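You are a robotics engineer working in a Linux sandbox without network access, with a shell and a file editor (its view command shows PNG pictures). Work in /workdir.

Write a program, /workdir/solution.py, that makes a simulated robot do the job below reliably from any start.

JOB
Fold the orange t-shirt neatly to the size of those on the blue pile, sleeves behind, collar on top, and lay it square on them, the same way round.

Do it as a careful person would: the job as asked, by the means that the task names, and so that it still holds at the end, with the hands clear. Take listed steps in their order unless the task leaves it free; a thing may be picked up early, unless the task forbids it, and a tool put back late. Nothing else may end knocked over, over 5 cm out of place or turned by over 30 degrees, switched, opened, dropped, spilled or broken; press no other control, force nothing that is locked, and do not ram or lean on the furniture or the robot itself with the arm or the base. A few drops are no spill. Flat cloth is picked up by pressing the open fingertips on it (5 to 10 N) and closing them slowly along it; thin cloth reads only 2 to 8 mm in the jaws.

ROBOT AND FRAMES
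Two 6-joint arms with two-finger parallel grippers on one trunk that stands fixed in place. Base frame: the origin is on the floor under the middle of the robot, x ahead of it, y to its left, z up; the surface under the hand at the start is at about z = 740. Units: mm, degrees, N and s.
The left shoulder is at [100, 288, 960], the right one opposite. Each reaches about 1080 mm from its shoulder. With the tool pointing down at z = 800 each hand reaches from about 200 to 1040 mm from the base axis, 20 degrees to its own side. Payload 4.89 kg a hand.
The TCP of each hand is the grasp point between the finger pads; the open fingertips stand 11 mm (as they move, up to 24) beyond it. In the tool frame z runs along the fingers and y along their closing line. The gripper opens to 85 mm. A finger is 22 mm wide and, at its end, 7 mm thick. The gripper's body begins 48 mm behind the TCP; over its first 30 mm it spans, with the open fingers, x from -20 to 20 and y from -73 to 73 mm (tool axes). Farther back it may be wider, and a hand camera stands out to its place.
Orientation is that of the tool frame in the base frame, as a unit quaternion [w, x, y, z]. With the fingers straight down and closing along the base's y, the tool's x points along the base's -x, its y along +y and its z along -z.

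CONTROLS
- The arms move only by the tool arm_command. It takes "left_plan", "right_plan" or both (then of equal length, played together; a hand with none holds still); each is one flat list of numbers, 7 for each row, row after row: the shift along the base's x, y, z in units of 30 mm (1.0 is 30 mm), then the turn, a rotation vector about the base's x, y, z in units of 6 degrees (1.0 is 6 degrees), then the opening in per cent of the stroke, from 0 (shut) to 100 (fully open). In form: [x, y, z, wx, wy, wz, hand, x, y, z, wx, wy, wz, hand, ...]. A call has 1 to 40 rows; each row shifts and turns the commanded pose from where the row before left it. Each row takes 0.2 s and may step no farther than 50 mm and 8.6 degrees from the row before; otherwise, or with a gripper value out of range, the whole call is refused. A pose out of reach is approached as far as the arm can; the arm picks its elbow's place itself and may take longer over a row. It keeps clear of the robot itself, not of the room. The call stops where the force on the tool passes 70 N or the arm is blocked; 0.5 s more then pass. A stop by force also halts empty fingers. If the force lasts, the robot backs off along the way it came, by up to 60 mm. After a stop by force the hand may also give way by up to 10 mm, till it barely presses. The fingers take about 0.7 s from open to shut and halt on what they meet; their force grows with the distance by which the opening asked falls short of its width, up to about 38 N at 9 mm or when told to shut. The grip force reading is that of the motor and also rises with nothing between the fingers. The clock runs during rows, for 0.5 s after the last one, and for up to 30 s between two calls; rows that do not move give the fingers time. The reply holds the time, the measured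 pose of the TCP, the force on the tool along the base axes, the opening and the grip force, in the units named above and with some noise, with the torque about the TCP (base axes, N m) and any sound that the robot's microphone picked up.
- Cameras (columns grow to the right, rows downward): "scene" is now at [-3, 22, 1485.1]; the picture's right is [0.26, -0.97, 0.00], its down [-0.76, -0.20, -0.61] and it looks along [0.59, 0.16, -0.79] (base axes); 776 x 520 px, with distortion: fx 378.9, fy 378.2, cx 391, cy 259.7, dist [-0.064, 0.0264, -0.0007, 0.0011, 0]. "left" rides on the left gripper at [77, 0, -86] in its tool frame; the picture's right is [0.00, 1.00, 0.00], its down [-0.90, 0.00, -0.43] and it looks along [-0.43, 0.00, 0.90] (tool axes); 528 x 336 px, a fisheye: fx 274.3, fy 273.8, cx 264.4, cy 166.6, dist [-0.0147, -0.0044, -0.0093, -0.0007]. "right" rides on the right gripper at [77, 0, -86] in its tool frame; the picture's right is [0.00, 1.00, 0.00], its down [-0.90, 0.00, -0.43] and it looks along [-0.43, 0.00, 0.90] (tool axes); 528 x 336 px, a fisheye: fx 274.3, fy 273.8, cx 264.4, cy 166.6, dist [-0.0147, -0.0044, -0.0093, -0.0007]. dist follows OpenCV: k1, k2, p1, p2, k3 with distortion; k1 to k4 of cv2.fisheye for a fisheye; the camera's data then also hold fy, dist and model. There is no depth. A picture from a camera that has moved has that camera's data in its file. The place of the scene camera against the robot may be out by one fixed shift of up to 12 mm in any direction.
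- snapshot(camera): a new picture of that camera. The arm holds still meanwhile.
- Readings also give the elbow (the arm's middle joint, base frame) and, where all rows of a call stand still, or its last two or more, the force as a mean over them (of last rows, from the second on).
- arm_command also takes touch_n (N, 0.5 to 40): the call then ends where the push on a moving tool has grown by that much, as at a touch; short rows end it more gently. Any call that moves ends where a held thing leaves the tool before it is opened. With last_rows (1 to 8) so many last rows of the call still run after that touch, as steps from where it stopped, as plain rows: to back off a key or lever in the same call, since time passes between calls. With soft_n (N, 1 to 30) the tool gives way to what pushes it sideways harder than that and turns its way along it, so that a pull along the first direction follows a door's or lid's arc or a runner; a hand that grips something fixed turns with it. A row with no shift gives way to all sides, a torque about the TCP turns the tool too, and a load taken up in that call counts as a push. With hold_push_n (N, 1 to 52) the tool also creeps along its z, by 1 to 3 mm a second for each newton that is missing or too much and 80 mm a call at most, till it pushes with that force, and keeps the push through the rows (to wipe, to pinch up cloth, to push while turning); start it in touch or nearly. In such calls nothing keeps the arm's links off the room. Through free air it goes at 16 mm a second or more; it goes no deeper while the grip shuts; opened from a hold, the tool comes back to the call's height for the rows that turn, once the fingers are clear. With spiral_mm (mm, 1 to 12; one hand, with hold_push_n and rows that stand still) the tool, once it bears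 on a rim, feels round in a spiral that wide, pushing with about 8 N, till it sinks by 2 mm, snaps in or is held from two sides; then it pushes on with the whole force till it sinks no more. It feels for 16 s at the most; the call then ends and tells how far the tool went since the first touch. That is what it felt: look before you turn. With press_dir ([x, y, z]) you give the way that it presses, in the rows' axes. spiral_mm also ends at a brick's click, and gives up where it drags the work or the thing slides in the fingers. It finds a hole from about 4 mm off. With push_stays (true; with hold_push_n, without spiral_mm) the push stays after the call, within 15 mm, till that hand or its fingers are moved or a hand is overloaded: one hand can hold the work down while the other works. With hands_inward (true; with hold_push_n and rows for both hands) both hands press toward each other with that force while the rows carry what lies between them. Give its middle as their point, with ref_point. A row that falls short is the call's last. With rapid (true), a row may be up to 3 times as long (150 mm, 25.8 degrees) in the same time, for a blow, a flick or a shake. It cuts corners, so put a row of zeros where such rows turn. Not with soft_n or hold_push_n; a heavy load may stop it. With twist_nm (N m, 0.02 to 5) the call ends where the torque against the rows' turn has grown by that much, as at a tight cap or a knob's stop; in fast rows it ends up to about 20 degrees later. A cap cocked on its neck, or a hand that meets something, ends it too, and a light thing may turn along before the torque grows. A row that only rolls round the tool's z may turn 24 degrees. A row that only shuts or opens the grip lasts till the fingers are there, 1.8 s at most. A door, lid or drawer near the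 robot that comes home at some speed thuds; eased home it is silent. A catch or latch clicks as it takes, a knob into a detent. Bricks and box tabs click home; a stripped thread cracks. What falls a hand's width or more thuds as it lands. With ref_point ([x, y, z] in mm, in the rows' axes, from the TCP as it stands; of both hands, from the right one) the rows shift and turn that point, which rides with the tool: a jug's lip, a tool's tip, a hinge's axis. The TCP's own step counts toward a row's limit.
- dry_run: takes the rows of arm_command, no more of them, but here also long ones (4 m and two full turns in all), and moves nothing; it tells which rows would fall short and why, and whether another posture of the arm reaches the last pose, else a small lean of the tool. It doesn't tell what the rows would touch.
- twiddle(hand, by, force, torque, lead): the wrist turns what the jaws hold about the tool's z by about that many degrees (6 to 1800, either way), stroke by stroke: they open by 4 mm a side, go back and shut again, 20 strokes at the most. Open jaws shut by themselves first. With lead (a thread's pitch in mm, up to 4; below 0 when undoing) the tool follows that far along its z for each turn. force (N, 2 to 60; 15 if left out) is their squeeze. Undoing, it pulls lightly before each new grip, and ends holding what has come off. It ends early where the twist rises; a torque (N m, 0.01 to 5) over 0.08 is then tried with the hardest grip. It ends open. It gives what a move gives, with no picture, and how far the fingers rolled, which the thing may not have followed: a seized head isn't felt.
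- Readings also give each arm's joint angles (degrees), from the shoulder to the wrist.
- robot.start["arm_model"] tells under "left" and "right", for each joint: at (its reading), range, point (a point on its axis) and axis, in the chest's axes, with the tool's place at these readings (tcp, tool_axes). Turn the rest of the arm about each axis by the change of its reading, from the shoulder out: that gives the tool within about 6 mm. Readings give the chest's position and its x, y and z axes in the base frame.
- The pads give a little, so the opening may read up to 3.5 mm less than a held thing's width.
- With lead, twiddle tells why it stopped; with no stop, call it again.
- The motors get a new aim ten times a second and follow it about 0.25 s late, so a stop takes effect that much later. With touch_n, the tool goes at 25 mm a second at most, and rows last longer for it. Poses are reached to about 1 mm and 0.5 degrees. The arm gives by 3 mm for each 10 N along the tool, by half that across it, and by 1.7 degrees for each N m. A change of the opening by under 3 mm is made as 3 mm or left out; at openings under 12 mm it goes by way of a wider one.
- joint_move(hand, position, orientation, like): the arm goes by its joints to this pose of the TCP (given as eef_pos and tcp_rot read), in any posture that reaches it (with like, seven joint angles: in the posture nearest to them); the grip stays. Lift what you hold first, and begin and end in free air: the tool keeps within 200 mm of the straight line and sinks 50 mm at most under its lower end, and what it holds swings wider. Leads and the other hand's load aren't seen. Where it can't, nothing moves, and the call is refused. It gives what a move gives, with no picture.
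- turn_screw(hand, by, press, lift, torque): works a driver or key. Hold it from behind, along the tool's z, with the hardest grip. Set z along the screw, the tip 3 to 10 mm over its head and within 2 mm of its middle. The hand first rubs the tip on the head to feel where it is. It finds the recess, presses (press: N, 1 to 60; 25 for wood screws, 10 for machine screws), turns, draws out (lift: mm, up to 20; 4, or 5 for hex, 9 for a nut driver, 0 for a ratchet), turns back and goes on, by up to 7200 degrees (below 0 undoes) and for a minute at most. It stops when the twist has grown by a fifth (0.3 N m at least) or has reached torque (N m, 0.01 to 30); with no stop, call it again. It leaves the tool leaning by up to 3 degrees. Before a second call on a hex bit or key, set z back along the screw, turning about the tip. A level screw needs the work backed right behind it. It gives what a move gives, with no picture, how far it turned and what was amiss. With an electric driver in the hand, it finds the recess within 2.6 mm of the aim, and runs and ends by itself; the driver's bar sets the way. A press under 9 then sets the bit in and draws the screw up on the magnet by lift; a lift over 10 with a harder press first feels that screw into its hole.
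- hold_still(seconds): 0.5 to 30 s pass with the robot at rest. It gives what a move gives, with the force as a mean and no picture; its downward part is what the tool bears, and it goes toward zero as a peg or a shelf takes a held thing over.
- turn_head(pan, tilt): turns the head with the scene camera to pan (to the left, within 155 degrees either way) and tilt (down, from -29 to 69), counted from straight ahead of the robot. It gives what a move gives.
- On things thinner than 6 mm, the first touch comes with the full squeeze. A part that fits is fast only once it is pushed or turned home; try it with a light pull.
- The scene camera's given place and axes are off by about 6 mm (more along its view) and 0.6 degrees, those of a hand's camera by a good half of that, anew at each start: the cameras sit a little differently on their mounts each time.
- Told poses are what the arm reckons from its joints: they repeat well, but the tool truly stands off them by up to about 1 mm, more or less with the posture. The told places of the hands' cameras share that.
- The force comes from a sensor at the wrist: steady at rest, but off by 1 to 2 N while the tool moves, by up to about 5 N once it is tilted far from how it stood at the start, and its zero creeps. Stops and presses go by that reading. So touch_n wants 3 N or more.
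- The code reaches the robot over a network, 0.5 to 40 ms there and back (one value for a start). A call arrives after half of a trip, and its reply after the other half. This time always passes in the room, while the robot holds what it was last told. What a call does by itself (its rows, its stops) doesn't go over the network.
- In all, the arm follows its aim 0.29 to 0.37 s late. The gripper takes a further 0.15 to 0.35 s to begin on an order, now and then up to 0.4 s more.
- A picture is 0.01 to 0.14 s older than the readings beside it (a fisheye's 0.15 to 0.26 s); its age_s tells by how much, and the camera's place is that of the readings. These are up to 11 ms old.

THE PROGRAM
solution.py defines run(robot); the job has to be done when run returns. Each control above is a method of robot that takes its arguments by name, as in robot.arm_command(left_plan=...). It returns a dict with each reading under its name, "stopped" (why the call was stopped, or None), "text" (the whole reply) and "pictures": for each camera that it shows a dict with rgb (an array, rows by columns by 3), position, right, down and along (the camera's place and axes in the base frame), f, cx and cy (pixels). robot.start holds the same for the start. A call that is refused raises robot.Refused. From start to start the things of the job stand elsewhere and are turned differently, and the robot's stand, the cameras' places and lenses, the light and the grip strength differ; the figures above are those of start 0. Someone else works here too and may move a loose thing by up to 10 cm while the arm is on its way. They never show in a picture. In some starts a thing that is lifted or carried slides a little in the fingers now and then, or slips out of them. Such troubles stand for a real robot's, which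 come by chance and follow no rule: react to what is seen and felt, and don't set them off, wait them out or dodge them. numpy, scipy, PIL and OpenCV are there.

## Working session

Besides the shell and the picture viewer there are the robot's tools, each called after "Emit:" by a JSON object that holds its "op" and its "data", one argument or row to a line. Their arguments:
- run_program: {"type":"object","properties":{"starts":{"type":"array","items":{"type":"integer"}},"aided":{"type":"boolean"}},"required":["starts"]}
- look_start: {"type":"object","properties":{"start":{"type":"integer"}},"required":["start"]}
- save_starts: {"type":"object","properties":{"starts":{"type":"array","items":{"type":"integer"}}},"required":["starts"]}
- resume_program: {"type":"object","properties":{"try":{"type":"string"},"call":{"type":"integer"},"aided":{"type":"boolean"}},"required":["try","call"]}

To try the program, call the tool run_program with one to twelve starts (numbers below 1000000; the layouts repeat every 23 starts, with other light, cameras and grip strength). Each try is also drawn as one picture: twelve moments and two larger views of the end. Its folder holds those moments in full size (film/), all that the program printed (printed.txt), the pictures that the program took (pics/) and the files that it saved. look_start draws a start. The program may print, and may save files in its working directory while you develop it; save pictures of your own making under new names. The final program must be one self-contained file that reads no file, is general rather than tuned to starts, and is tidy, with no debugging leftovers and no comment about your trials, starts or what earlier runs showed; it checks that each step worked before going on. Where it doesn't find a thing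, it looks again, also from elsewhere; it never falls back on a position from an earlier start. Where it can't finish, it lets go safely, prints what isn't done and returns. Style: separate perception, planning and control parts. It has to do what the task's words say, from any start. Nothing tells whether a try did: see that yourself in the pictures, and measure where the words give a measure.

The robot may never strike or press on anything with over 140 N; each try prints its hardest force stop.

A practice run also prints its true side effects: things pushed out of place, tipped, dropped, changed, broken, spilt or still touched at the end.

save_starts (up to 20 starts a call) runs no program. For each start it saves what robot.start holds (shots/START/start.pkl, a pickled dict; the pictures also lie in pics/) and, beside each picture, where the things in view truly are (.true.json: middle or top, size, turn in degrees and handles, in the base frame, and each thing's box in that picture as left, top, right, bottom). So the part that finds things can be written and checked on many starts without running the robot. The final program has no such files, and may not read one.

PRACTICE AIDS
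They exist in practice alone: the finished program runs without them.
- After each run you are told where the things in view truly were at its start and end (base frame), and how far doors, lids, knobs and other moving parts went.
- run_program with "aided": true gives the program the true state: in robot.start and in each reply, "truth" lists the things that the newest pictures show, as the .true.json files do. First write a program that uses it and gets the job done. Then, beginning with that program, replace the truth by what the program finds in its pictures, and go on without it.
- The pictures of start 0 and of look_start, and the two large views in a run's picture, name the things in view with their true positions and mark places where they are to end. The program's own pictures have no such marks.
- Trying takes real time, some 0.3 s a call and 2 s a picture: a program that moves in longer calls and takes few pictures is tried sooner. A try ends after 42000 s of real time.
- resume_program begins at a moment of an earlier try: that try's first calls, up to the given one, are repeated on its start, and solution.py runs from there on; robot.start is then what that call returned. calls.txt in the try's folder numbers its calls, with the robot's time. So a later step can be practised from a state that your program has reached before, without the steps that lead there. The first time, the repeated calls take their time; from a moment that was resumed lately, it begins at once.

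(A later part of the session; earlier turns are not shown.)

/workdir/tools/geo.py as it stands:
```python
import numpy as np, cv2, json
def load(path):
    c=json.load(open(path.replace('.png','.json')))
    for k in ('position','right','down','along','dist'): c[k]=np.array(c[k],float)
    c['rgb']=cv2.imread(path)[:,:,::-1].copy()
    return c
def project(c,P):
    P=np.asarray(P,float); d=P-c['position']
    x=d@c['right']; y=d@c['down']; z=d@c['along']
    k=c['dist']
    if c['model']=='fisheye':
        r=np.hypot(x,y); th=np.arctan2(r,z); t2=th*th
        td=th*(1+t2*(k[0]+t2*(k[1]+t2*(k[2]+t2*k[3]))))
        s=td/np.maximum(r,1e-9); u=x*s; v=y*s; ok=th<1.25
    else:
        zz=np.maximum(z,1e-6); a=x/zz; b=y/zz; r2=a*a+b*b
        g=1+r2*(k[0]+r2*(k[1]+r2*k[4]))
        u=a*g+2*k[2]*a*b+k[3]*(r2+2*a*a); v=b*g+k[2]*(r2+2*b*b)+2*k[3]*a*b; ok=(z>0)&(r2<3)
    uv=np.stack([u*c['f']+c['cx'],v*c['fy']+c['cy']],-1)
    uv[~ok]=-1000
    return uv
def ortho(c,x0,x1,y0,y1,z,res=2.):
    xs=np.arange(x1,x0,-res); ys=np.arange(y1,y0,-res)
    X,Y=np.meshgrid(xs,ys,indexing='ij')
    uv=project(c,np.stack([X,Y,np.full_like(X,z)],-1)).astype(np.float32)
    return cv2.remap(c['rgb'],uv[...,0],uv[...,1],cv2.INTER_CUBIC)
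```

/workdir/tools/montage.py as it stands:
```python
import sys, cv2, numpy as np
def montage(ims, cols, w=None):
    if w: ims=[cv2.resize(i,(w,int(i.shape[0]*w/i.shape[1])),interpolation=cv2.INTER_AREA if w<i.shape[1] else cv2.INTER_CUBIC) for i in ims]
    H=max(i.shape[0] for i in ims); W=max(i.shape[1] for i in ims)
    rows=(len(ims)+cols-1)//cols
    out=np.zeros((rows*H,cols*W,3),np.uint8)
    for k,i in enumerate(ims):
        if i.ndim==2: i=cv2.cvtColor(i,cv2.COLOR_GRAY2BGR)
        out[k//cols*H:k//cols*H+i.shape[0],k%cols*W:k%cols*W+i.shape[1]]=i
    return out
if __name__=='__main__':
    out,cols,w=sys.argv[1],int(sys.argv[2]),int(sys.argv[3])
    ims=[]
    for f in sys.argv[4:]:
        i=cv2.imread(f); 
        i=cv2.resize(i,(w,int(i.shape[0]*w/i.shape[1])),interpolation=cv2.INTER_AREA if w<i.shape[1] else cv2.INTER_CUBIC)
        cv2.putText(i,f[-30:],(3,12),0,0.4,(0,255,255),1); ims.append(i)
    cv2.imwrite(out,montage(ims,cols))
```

```bash
cd /workdir; cut -c1-175 runs/004_start15/printed.txt | head -75 | sed 's/top.*//' ; echo; cut -c1-175 runs/004_start14/printed.txt | head -36| sed 's/top.*//'; ls runs/004_start15/pics/*.png | xargs -n1 basename | tr '\n' ' '; python3 tools/montage.py view/m1.png 4 480 runs/004_start15/pics/*scene.png
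```

```text
#0 start t0.0 W0  | l [559, 42, 1071] F[0.0, 0.0, 0.0] w85.2 | r [495, -349, 1020] F[0.0, 0.0, 0.0] w85.2
     truth [[391, -103, 742], [466, -138, 745], [476, -194, 741], [400, -31, 741]] neck [573.0, -113.0, 749.0] open 0.18 
#1 head t1.3 W3  | l [559, 42, 1071] F[0.1, -0.2, 0.1] w85.2 | r [495, -349, 1020] F[0.1, -0.1, -0.3] w85.2
#2 above(4) t2.8 W6  | l [472, -108, 880] F[0.6, -0.1, 0.3] w47.2 | r [450, -420, 1050] F[-0.2, 0.3, 0.4] w85.2
#3 down(3) t4.1 W26  | l [472, -107, 770] F[0.0, -1.0, 3.7] w47.2 | r [450, -419, 1050] F[0.1, 0.1, 0.5] w85.2
#4 shut(1) t6.3 W110  | l [471, -108, 771] F[-1.4, -0.4, 3.8] w6.8 | r [450, -419, 1050] F[0.0, 0.0, 0.7] w85.2
#5 lift(12) t9.4 W189  | l [521, -250, 1299] F[-1.6, -0.9, 0.0] w6.0 | r [450, -420, 1050] F[0.3, -0.3, 0.7] w85.2
     truth [[514, -324, 1114], [557, -277, 1188], [611, -303, 1075], [436, -256, 918]] neck [627.0, -257.0, 972.0] open 0.13 
#7 lay(19) t13.9 W312  | l [520, 310, 766] F[0.0, -1.3, 2.1] w6.0 | r [450, -420, 1050] F[0.3, -0.2, 0.5] w85.2
#8 open(1) t15.4 W351  | l [520, 310, 765] F[0.0, -0.1, 0.0] w38.0 | r [450, -420, 1050] F[-0.1, -0.5, 0.7] w85.2
#9 off(2) t16.5 W374  | l [520, 310, 915] F[0.0, -0.8, -0.1] w38.0 | r [450, -420, 1050] F[0.2, -0.6, 0.5] w85.2
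#10 look(4) t18.0 W378  | l [550, 170, 1130] F[0.5, 0.1, 0.2] w84.8 | r [460, -170, 1129] F[-0.2, -0.6, -0.1] w85.2
     truth [[446, 133, 776], [525, 197, 756], [587, 75, 758], [390, -33, 749]] neck [620.0, -6.0, 757.0] open 0.39 
tip [480.53662149 -20.23780094] -65.2276978923708
#14 away(3) t19.3 W385  | l [550, 169, 1130] F[0.3, -0.3, 0.7] w84.8 | r [449, -480, 1050] F[0.2, -0.2, 0.0] w85.2
#15 over(4) t20.8 W389  | l [480, -20, 870] F[0.1, -0.5, 0.4] w42.8 | r [450, -480, 1051] F[-0.4, -0.2, 0.2] w85.2
#17 down(3) t22.1 W398  | l [481, -20, 751] F[-0.1, 0.2, 0.3] w42.8 | r [450, -480, 1051] F[-0.1, -0.1, 0.8] w85.2
#18 pinch(4) t24.8 W458  | l [481, -20, 744] F[-1.3, 0.8, 6.9] w3.2 | r [449, -480, 1051] F[-0.1, -0.2, 0.6] w85.2
#20 lift(15) t28.5 W543  | l [520, -250, 1468] F[-1.5, -1.0, 0.6] w3.2 | r [450, -480, 1051] F[-0.2, 0.3, 0.8] w85.2
     truth [[496, -164, 1082], [527, -263, 947], [588, -179, 1049], [463, -267, 1408]] neck [587.0, -268.0, 1320.0] open 0.12 
#22 lay(22) t33.6 W655  | l [520, 420, 765] F[0.2, -0.9, 0.0] w3.2 | r [450, -480, 1050] F[-0.6, -0.2, 0.4] w85.2
#23 look(4) t35.2 W692  | l [520, 420, 765] F[0.3, -1.1, 0.3] w3.2 | r [499, -220, 1080] F[0.5, -1.2, 0.0] w85.2
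     truth [[475, 67, 746], [553, -26, 744], [539, 84, 741], [434, 419, 757]] neck [605.0, 282.0, 773.0] open 0.39 
tip [582.981477    -4.91757292] 23.05912932218284
#26 over(7) t37.4 W742  | l [520, 420, 765] F[0.3, -1.2, 0.8] w3.2 | r [583, -5, 869] F[-0.6, 0.3, 1.1] w43.2
#28 down(3) t38.7 W768  | l [520, 420, 765] F[0.2, -0.8, 0.5] w3.2 | r [583, -5, 751] F[0.3, 0.4, 1.7] w43.2
#29 pinch(4) t44.9 W937  | l [520, 420, 765] F[-0.1, -0.9, 0.5] w3.2 | r [584, -5, 746] F[1.0, 1.8, 7.3] w4.0
#31 lift2(11) t47.8 W1017  | l [479, 305, 1340] F[-0.4, -0.6, -0.8] w3.2 | r [479, -125, 1338] F[-0.1, 0.3, -0.3] w4.0
     truth [[461, -32, 1144], [476, -158, 1303], [483, 70, 993], [399, 290, 1317]] neck [551.0, 232.0, 1199.0] open 0.19 
#33 stretch(1) t48.8 W1043  | l [480, 329, 1340] F[-0.6, -3.3, -0.5] w3.2 | r [479, -150, 1340] F[0.1, 3.5, -0.6] w4.0
   held distance 479.6676173307981 T 3.4
     truth [[468, -14, 1171], [481, -175, 1301], [491, 61, 1018], [401, 308, 1317]] neck [552.0, 247.0, 1205.0] open 0.21 
#35 lay2(18) t53.1 W1155  | l [863, 326, 756] F[-0.4, -2.3, 1.5] w3.2 | r [862, -147, 755] F[-0.6, 2.8, 0.6] w4.0
#37 open(1) t54.6 W1195  | l [862, 326, 754] F[0.1, -0.3, 1.0] w38.0 | r [863, -146, 754] F[-0.5, 0.6, 0.5] w38.8
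#38 off(2) t55.6 W1217  | l [863, 326, 904] F[-0.4, 0.2, -0.7] w38.0 | r [862, -146, 905] F[-0.1, -0.2, 0.3] w38.8
#39 look(6) t57.5 W1222  | l [720, 260, 1131] F[0.4, -0.4, 0.4] w85.2 | r [631, -80, 1130] F[0.3, -0.5, 0.5] w85.2
     truth [[694, -14, 746], [834, -169, 745], [562, 85, 746], [786, 326, 748]] neck [753.0, 269.0, 742.0] open 0.57 
#43 over(6) t59.5 W1231  | l [787, 301, 870] F[-0.5, -0.5, 0.0] w42.4 | r [587, 87, 870] F[0.1, -0.1, 1.4] w42.4
#46 down(3) t60.8 W1244  | l [786, 301, 751] F[0.0, 0.1, 0.0] w42.4 | r [587, 88, 751] F[-0.5, 0.2, 0.7] w42.4
#47 pinch(4) t67.1 W1431  | l [787, 301, 744] F[0.5, 0.5, 6.5] w3.2 | r [588, 88, 744] F[-1.7, -0.6, 7.0] w3.2
#50 lift2(13) t70.4 W1517  | l [379, 235, 1337] F[0.1, -0.1, -0.5] w2.8 | r [378, -56, 1337] F[-0.2, 0.6, -0.5] w3.2
     truth [[351, 256, 985], [316, -38, 956], [357, -75, 1337], [356, 246, 1342]] neck [332.0, 79.0, 1148.0] open 0.16 
#52 stretch(1) t71.3 W1538  | l [380, 260, 1340] F[-0.4, -0.6, -0.3] w2.8 | r [381, -80, 1340] F[0.5, 1.0, 0.4] w2.8
#53 stretch(1) t72.3 W1558  | l [380, 273, 1340] F[-0.1, -0.7, -0.3] w2.8 | r [380, -94, 1340] F[0.4, 0.9, 0.3] w2.8
#54 stretch(1) t73.2 W1575  | l [380, 286, 1340] F[0.0, -0.6, 0.2] w2.8 | r [379, -105, 1340] F[0.1, 1.1, 0.1] w2.8
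#55 stretch(1) t74.0 W1591  | l [380, 299, 1340] F[0.4, -0.7, 0.1] w2.8 | r [380, -118, 1341] F[0.1, -0.1, 0.0] w2.8
#56 stretch(1) t74.9 W1608  | l [380, 322, 1340] F[0.2, -0.5, -0.5] w2.8 | r [380, -143, 1340] F[0.6, 0.5, 0.6] w2.8
#57 stretch(1) t75.9 W1628  | l [380, 348, 1340] F[0.3, -2.1, 0.4] w2.8 | r [380, -168, 1340] F[-0.2, 2.1, 0.0] w3.2
   held distance 516.2076889801364 T 2.1
     truth [[400, 251, 1007], [373, -51, 985], [358, -187, 1339], [356, 356, 1346]] neck [367.0, 91.0, 1259.0] open 0.16 
#59 lay2(20) t80.6 W1731  | l [794, 345, 755] F[0.0, -1.4, 0.3] w2.8 | r [794, -164, 755] F[0.3, 2.2, 0.9] w3.2
#61 open(1) t82.1 W1761  | l [795, 345, 755] F[0.0, -0.5, -0.1] w38.0 | r [795, -164, 755] F[-0.5, 0.2, 0.6] w38.0
#62 off(2) t83.2 W1778  | l [795, 345, 904] F[-0.4, -0.7, -0.9] w38.0 | r [794, -164, 905] F[-0.5, -0.1, -0.6] w38.0
#63 look(7) t85.3 W1804  | l [638, 260, 1131] F[0.3, 0.1, 0.2] w85.2 | r [548, -81, 1130] F[0.1, -1.1, 0.5] w84.8
     truth [[465, 275, 742], [482, -41, 754], [826, -121, 752], [631, 322, 757]] neck [708.0, 128.0, 746.0] open 0.68 
#67 over(4) t87.5 W1812  | l [488, 259, 870] F[-0.1, -0.1, 0.5] w43.2 | r [504, -23, 870] F[0.2, -0.3, 1.1] w43.2
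#70 down(3) t88.8 W1821  | l [488, 260, 751] F[0.0, 0.4, 0.0] w43.2 | r [503, -23, 751] F[0.0, 0.7, 1.0] w43.2
#71 pinch(4) t95.1 W1950  | l [489, 259, 743] F[-0.3, -3.3, 8.2] w4.8 | r [504, -23, 744] F[-1.0, 1.7, 7.4] w2.0
#74 lift2(11) t98.0 W2001  | l [379, 231, 1338] F[0.7, -0.8, 0.0] w4.4 | r [379, -51, 1338] F[0.1, 0.5, -0.5] w2.0
     truth [[358, 247, 1345], [340, -46, 1315], [339, -31, 984], [353, 240, 971]] neck [361.0, 85.0, 894.0] open 0.17 
#76 stretch(1) t98.9 W2018  | l [380, 254, 1339] F[0.0, -7.3, -0.2] w4.8 | r [381, -73, 1339] F[0.0, 7.4, -0.2] w2.0
   held distance 330 T 7.35
     truth [[358, 269, 1347], [344, -61, 1317], [358, -57, 983], [386, 251, 970]] neck [385.0, 83.0, 897.0] open 0.16 
#78 lay2(20) t103.7 W2098  | l [880, 252, 756] F[-0.4, -5.6, -0.6] w4.8 | r [880, -71, 757] F[-0.1, 5.6, 0.7] w2.0
#80 open(1) t105.7 W2132  | l [879, 252, 756] F[0.1, -0.3, -0.3] w38.0 | r [880, -71, 757] F[-0.1, 0.6, 0.9] w38.0
#81 off(2) t106.8 W2146  | l [881, 253, 905] F[-0.5, 0.0, -0.7] w38.0 | r [880, -73, 907] F[-0.2, -0.1, 0.8] w38.0
#82 look(5) t108.5 W2151  | l [680, 260, 1131] F[0.4, -0.5, -0.1] w85.2 | r [590, -81, 1130] F[1.0, -0.1, 0.4] w85.2
     truth [[863, 278, 764], [840, 11, 774], [595, -163, 744], [572, 334, 747]] neck [475.0, 80.0, 742.0] open 0.78 
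#86 over(4) t110.1 W2159  | l [530, 203, 870] F[-0.2, -0.4, 0.7] w43.2 | r [541, -36, 870] F[0.6, 0.6, 0.9] w42.0
#89 down(3) t111.4 W2170  | l [530, 202, 751] F[0.3, -0.8, 0.4] w43.2 | r [541, -36, 751] F[-0.3, 0.0, 1.3] w42.0
#90 pinch(4) t117.7 W2323  | l [531, 202, 744] F[-0.3, 0.2, 5.5] w5.2 | r [541, -35, 744] F[-0.8, 0.0, 6.9] w4.4
#93 lift2(11) t120.6 W2388  | l [379, 210, 1338] F[-0.5, 0.0, -0.2] w3.2 | r [379, -30, 1337] F[0.5, 0.4, -0.3] w4.4
     truth [[378, 257, 937], [406, -62, 945], [368, -56, 1216], [346, 268, 1237]] neck [338.0, 92.0, 1323.0] open 0.15 
#95 stretch(1) t121.5 W2407  | l [379, 231, 1340] F[0.3, -8.7, -0.7] w3.2 | r [380, -51, 1340] F[-0.1, 8.1, -0.6] w4.8
   held distance 287.28023248301804 T 8.399999999999999

#0 start t0.0 W0  | l [650, 349, 993] F[0.0, 0.0, 0.0] w85.2 | r [638, -260, 990] F[0.0, 0.0, 0.0] w85.2
     truth [[489, 61, 742], [553, 9, 745], [549, -48, 741], [515, 129, 741]] neck [663.0, 7.0, 749.0] open 0.18 
#1 head t1.2 W2  | l [650, 350, 993] F[0.0, 0.1, 0.1] w85.2 | r [638, -260, 990] F[-0.1, -0.3, 0.0] w85.2
#2 above(5) t3.0 W6  | l [564, 37, 880] F[-0.2, -0.1, -0.2] w47.2 | r [450, -420, 1050] F[0.3, 0.0, -0.4] w85.2
#3 down(3) t4.2 W24  | l [565, 37, 771] F[-0.1, 0.3, 3.1] w47.6 | r [450, -420, 1050] F[0.5, 0.0, -0.9] w85.2
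#4 shut(1) t6.3 W99  | l [565, 37, 771] F[-1.2, 0.1, 3.3] w6.4 | r [450, -420, 1050] F[0.4, -0.1, -0.8] w85.2
#5 lift(12) t9.4 W171  | l [560, -150, 1300] F[-0.4, 0.6, -2.6] w5.2 | r [450, -420, 1050] F[0.8, 0.3, -0.6] w85.2
     truth [[499, -181, 1136], [590, -205, 1184], [651, -121, 973], [451, -125, 950]] neck [605.0, -88.0, 946.0] open 0.12 
#7 lay(18) t13.7 W280  | l [559, 410, 765] F[-0.4, -0.6, 0.4] w5.2 | r [450, -420, 1050] F[0.4, -0.6, -0.3] w85.2
#8 open(1) t15.1 W309  | l [560, 410, 765] F[-0.5, -0.3, 0.0] w38.4 | r [450, -420, 1050] F[0.6, -0.7, -0.3] w85.2
#9 off(2) t16.2 W331  | l [560, 410, 915] F[-0.1, -0.1, -0.4] w38.4 | r [450, -419, 1050] F[0.1, -0.5, 0.0] w85.2
#10 look(5) t17.9 W338  | l [591, 270, 1130] F[-0.2, 0.0, 0.4] w85.2 | r [500, -70, 1130] F[0.7, -0.3, -0.5] w85.2
     truth [[458, 280, 765], [576, 288, 779], [648, 99, 753], [444, 111, 741]] neck [628.0, 93.0, 746.0] open 0.35 
tip [586.28724994 111.22521737] 22.172667744839643
#14 away(4) t19.6 W347  | l [591, 269, 1130] F[-0.2, -0.7, 0.5] w85.2 | r [450, -480, 1050] F[0.2, -0.8, -0.6] w85.2
#15 over(5) t21.2 W350  | l [586, 112, 870] F[-0.6, -0.1, 0.0] w42.8 | r [450, -480, 1050] F[0.6, -0.5, -0.6] w85.2
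#17 down(3) t22.5 W365  | l [587, 112, 752] F[-0.3, -0.5, 0.7] w42.8 | r [450, -480, 1050] F[0.4, -0.7, -0.5] w85.2
#18 pinch(4) t25.4 W456  | l [587, 111, 748] F[-0.5, -0.1, 7.7] w8.4 | r [450, -480, 1050] F[0.7, -0.4, -0.6] w85.2
#20 lift(15) t29.1 W566  | l [559, -150, 1467] F[-1.4, 1.0, -3.2] w8.0 | r [450, -480, 1050] F[-0.2, 0.1, -0.2] w85.2
     truth [[534, -97, 1023], [647, -99, 1089], [602, -185, 1473], [608, -170, 1270]] neck [580.0, -194.0, 1458.0] open 0.08 
#22 lay(23) t34.4 W729  | l [560, 521, 766] F[-0.5, -0.9, 1.3] w8.0 | r [450, -480, 1050] F[0.1, -0.4, 0.2] w85.2
#23 look(5) t36.2 W785  | l [560, 520, 766] F[-0.6, -0.8, 1.7] w8.0 | r [540, -120, 1080] F[-0.2, -0.6, -0.2] w85.2
     truth [[516, 132, 751], [598, 230, 746], [604, 508, 788], [594, 360, 741]] neck [588.0, 484.0, 761.0] open 0.3 
tip [521.83593656 168.46433462] 43.10257319015437
#26 over(5) t38.0 W841  | l [560, 520, 766] F[-0.3, -0.6, 1.9] w8.0 | r [522, 168, 870] F[0.3, -0.9, 0.5] w43.2
#28 down(3) t39.3 W879  | l [561, 520, 766] F[-0.3, -0.6, 1.5] w8.0 | r [522, 169, 751] F[0.6, -0.4, -0.2] w43.2
#29 pinch(4) t45.5 W1090  | l [561, 520, 766] F[-0.2, -1.0, 1.5] w8.0 | r [523, 170, 746] F[1.0, 0.6, 7.3] w6.0
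#31 lift2(11) t48.4 W1185  | l [509, 376, 1340] F[-0.3, -0.7, -0.7] w8.0 | r [507, 22, 1336] F[0.1, -0.5, -0.6] w4.8
     truth [[514, -1, 1338], [493, 114, 1126], [561, 359, 1322], [521, 261, 1192]] neck [530.0, 347.0, 1303.0] open 0.2 
#33 stretch(1) t49.4 W1214  | l [510, 400, 1340] F[-0.5, -4.4, 0.0] w8.0 | r [510, 0, 1341] F[-0.4, 3.5, -0.4] w4.8
   held distance 402.43513481018437 T 3.95
     truth [[518, -24, 1343], [487, 114, 1141], [561, 384, 1319], [521, 280, 1188]] neck [532.0, 369.0, 1305.0] open 0.19 
#35 lay2(18) t53.7 W1361  | l [820, 398, 759] F[-2.9, -2.5, 9.6] w8.0 | r [820, 3, 756] F[0.3, 2.0, 0.1] w4.8
#37 open(1) t56.3 W1456  | l [821, 398, 761] F[0.4, 0.3, 1.9] w38.0 | r [820, 2, 754] F[0.0, -0.4, 0.6] w38.8
#38 off(2) t57.3 W1483  | l [820, 398, 904] F[0.2, 0.1, -0.9] w38.0 | r [821, 3, 904] F[0.2, -0.4, -0.9] w38.8
#39 look(4) t58.9 W1502  | l [715, 370, 1131] F[-0.1, 0.1, 0.6] w85.2 | r [624, -61, 1131] F[0.4, 0.4, -0.1] w85.2
000_left.png 000_right.png 000_scene.png 007_scene.png 013_scene.png 014_left.png 015_right.png 018_left.png 022_left.png 024_scene.png 028_scene.png 029_right.png 031_right.png 035_right.png 037_scene.png 039_scene.png 041_scene.png 045_scene.png 046_left.png 047_right.png 049_left.png 050_right.png 054_left.png 055_right.png 057_scene.png 065_scene.png 067_scene.png 071_scene.png 072_left.png 073_right.png 075_left.png 076_right.png 080_left.png 081_right.png 083_scene.png 085_scene.png 087_scene.png 091_scene.png 092_left.png 093_right.png 095_left.png 096_right.png 100_left.png 101_right.png 103_scene.png 105_scene.png 107_scene.png 111_scene.png 112_left.png 113_right.png 115_scene.png 
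```

View /workdir/view/m1.png

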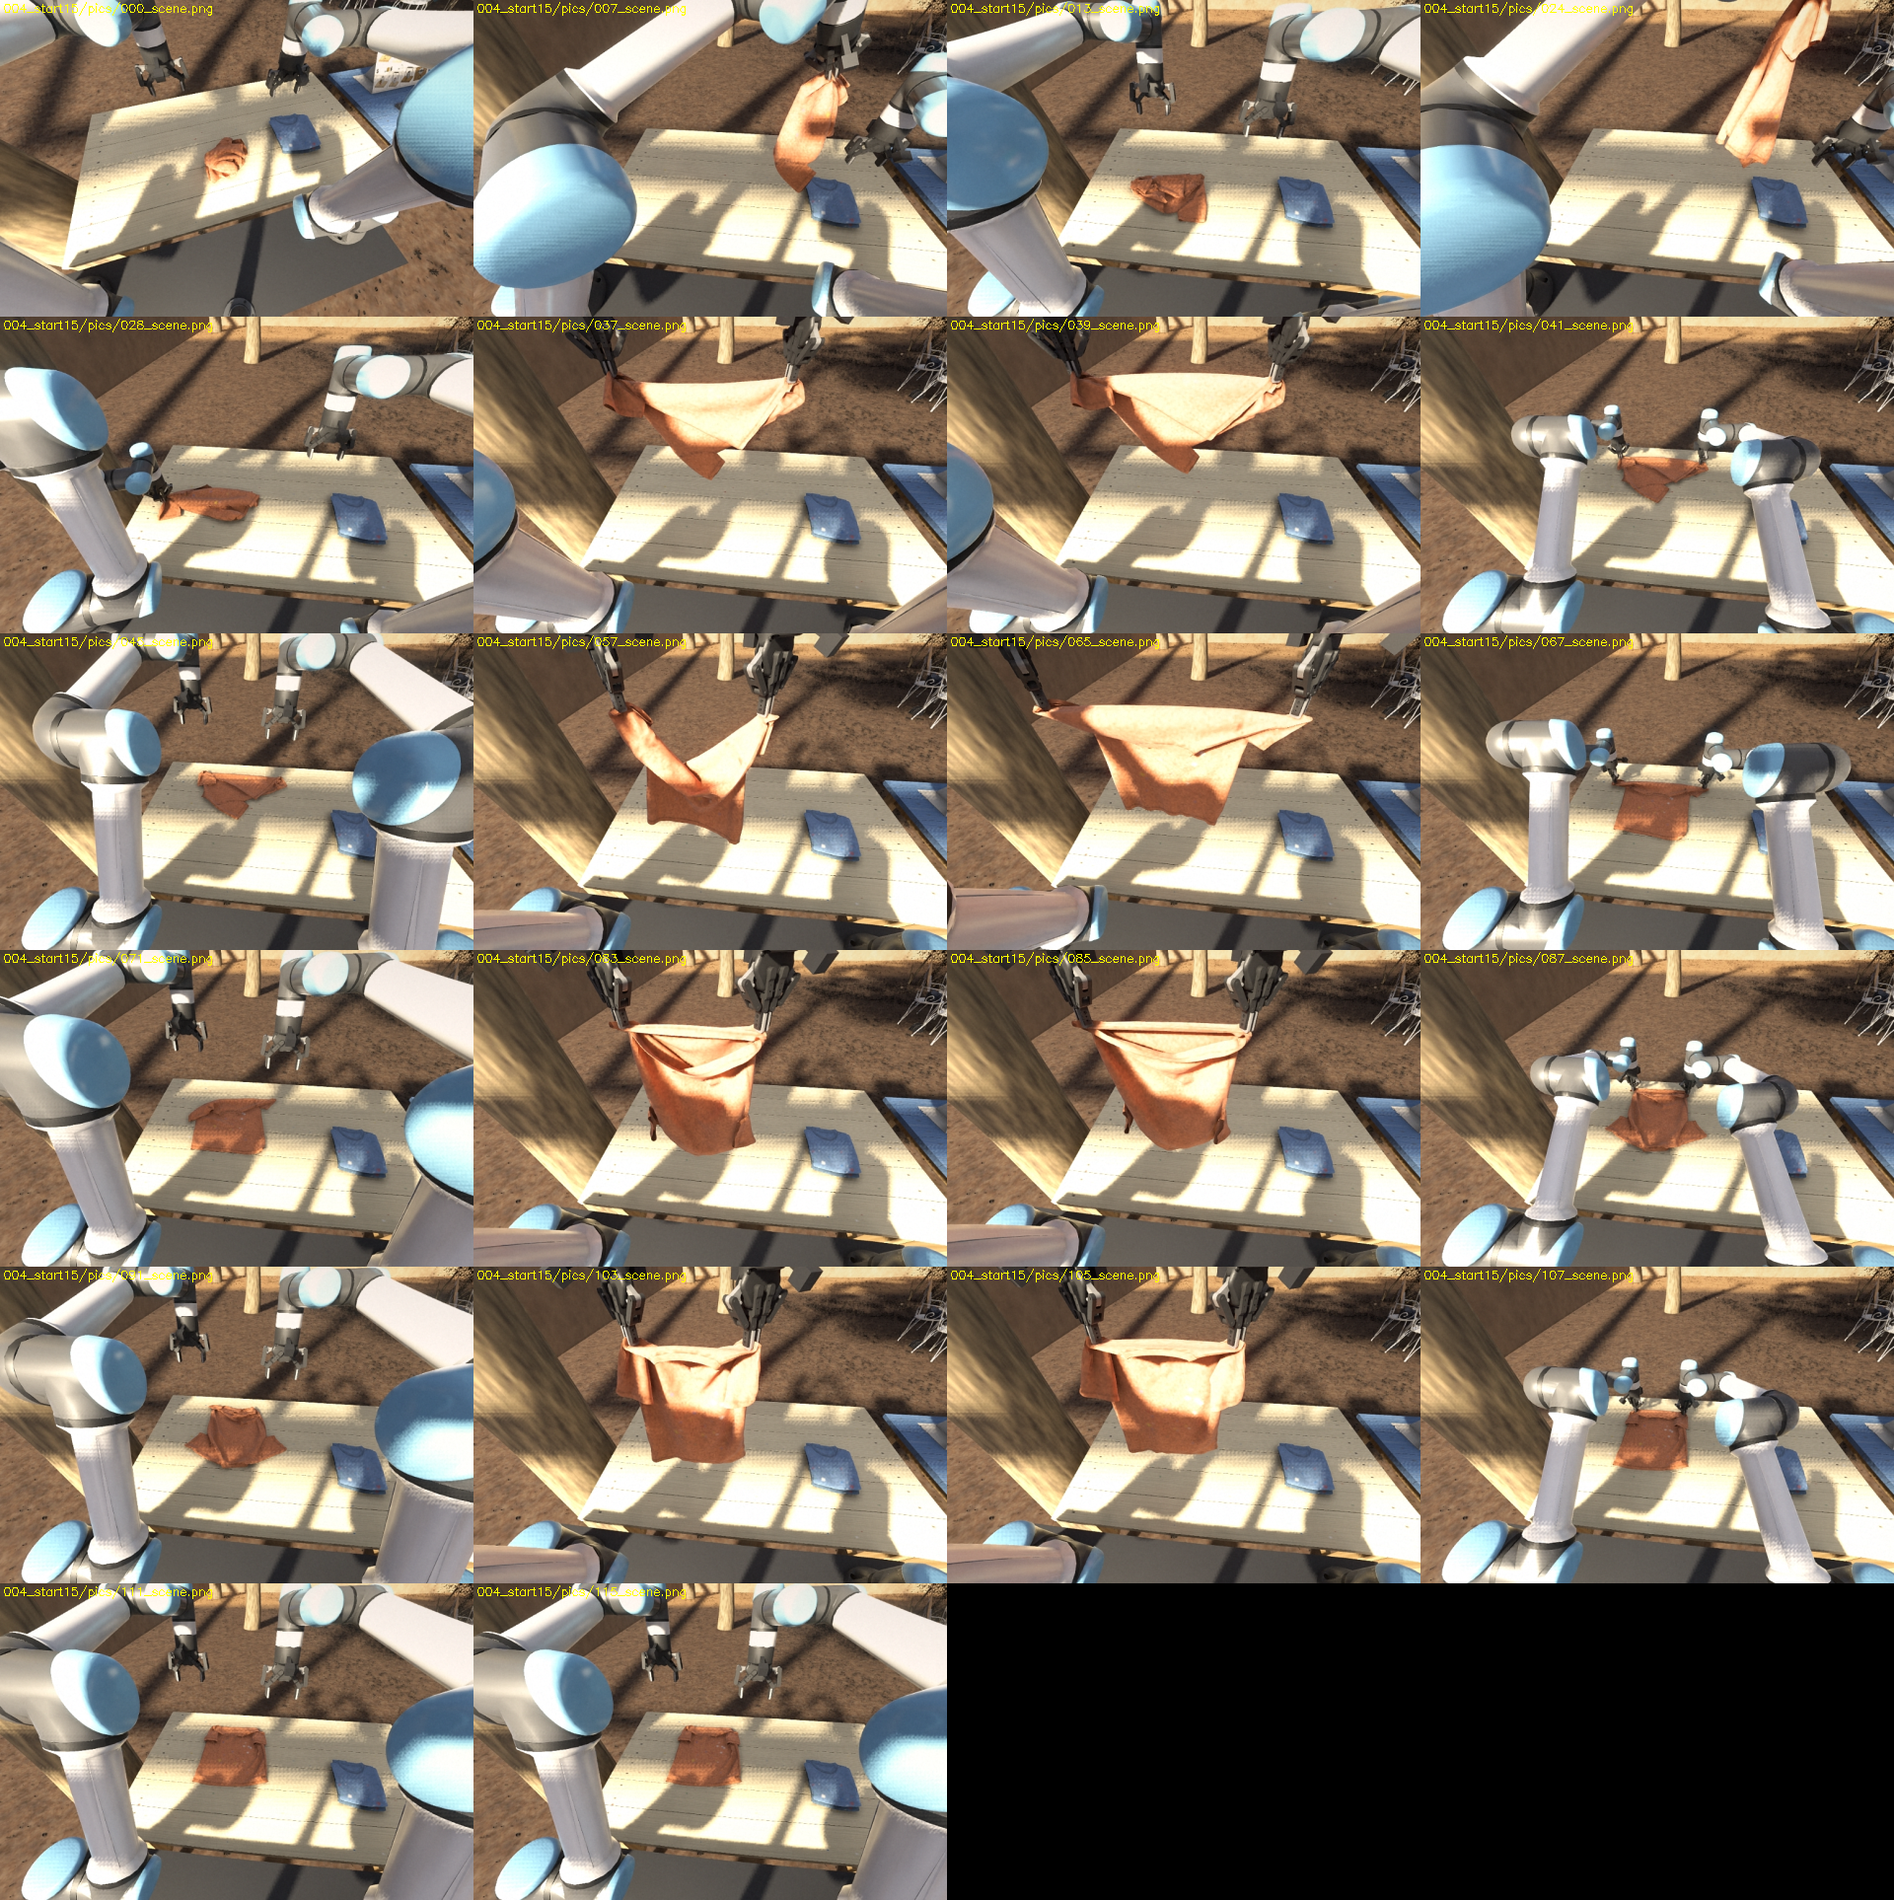

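```bash
cd /workdir; python3 - <<'EOF'
import sys,glob; sys.path.insert(0,'tools')
from geo import *; from montage import montage
ims=[]
for r,fs,yc in (('004_start15',['014_left','029_right','046_left','072_left','092_left','112_left'],100),('004_start14',None,200)):
    if fs is None:
        al=sorted(glob.glob(f'runs/{r}/pics/*.png')); print([a[-13:-4] for a in al]); 
        fs=[a.split('/')[-1][:-4] for a in al if 'left' in a and json.load(open(a.replace('png','json')))['position'][2]>1190][1:]
    for f in fs:
        c=load(f'runs/{r}/pics/{f}.png'); i=ortho(c,380,960,yc-330,yc+330,745,1.05)[:,:,::-1].copy(); cv2.putText(i,r+f,(5,15),0,.5,(0,0,255)); ims.append(i)
cv2.imwrite('view/o.png',montage(ims,3))
EOF
```

```text
['/000_left', '000_right', '000_scene', '007_scene', '013_scene', '/014_left', '015_right', '/018_left', '/022_left', '024_scene', '028_scene', '029_right', '031_right', '035_right', '037_scene', '039_scene', '041_scene', '046_scene', '/047_left', '048_right', '/050_left', '051_right', '/055_left', '056_right', '058_scene', '060_scene', '062_scene', '066_scene', '/067_left', '068_right', '070_scene']
```

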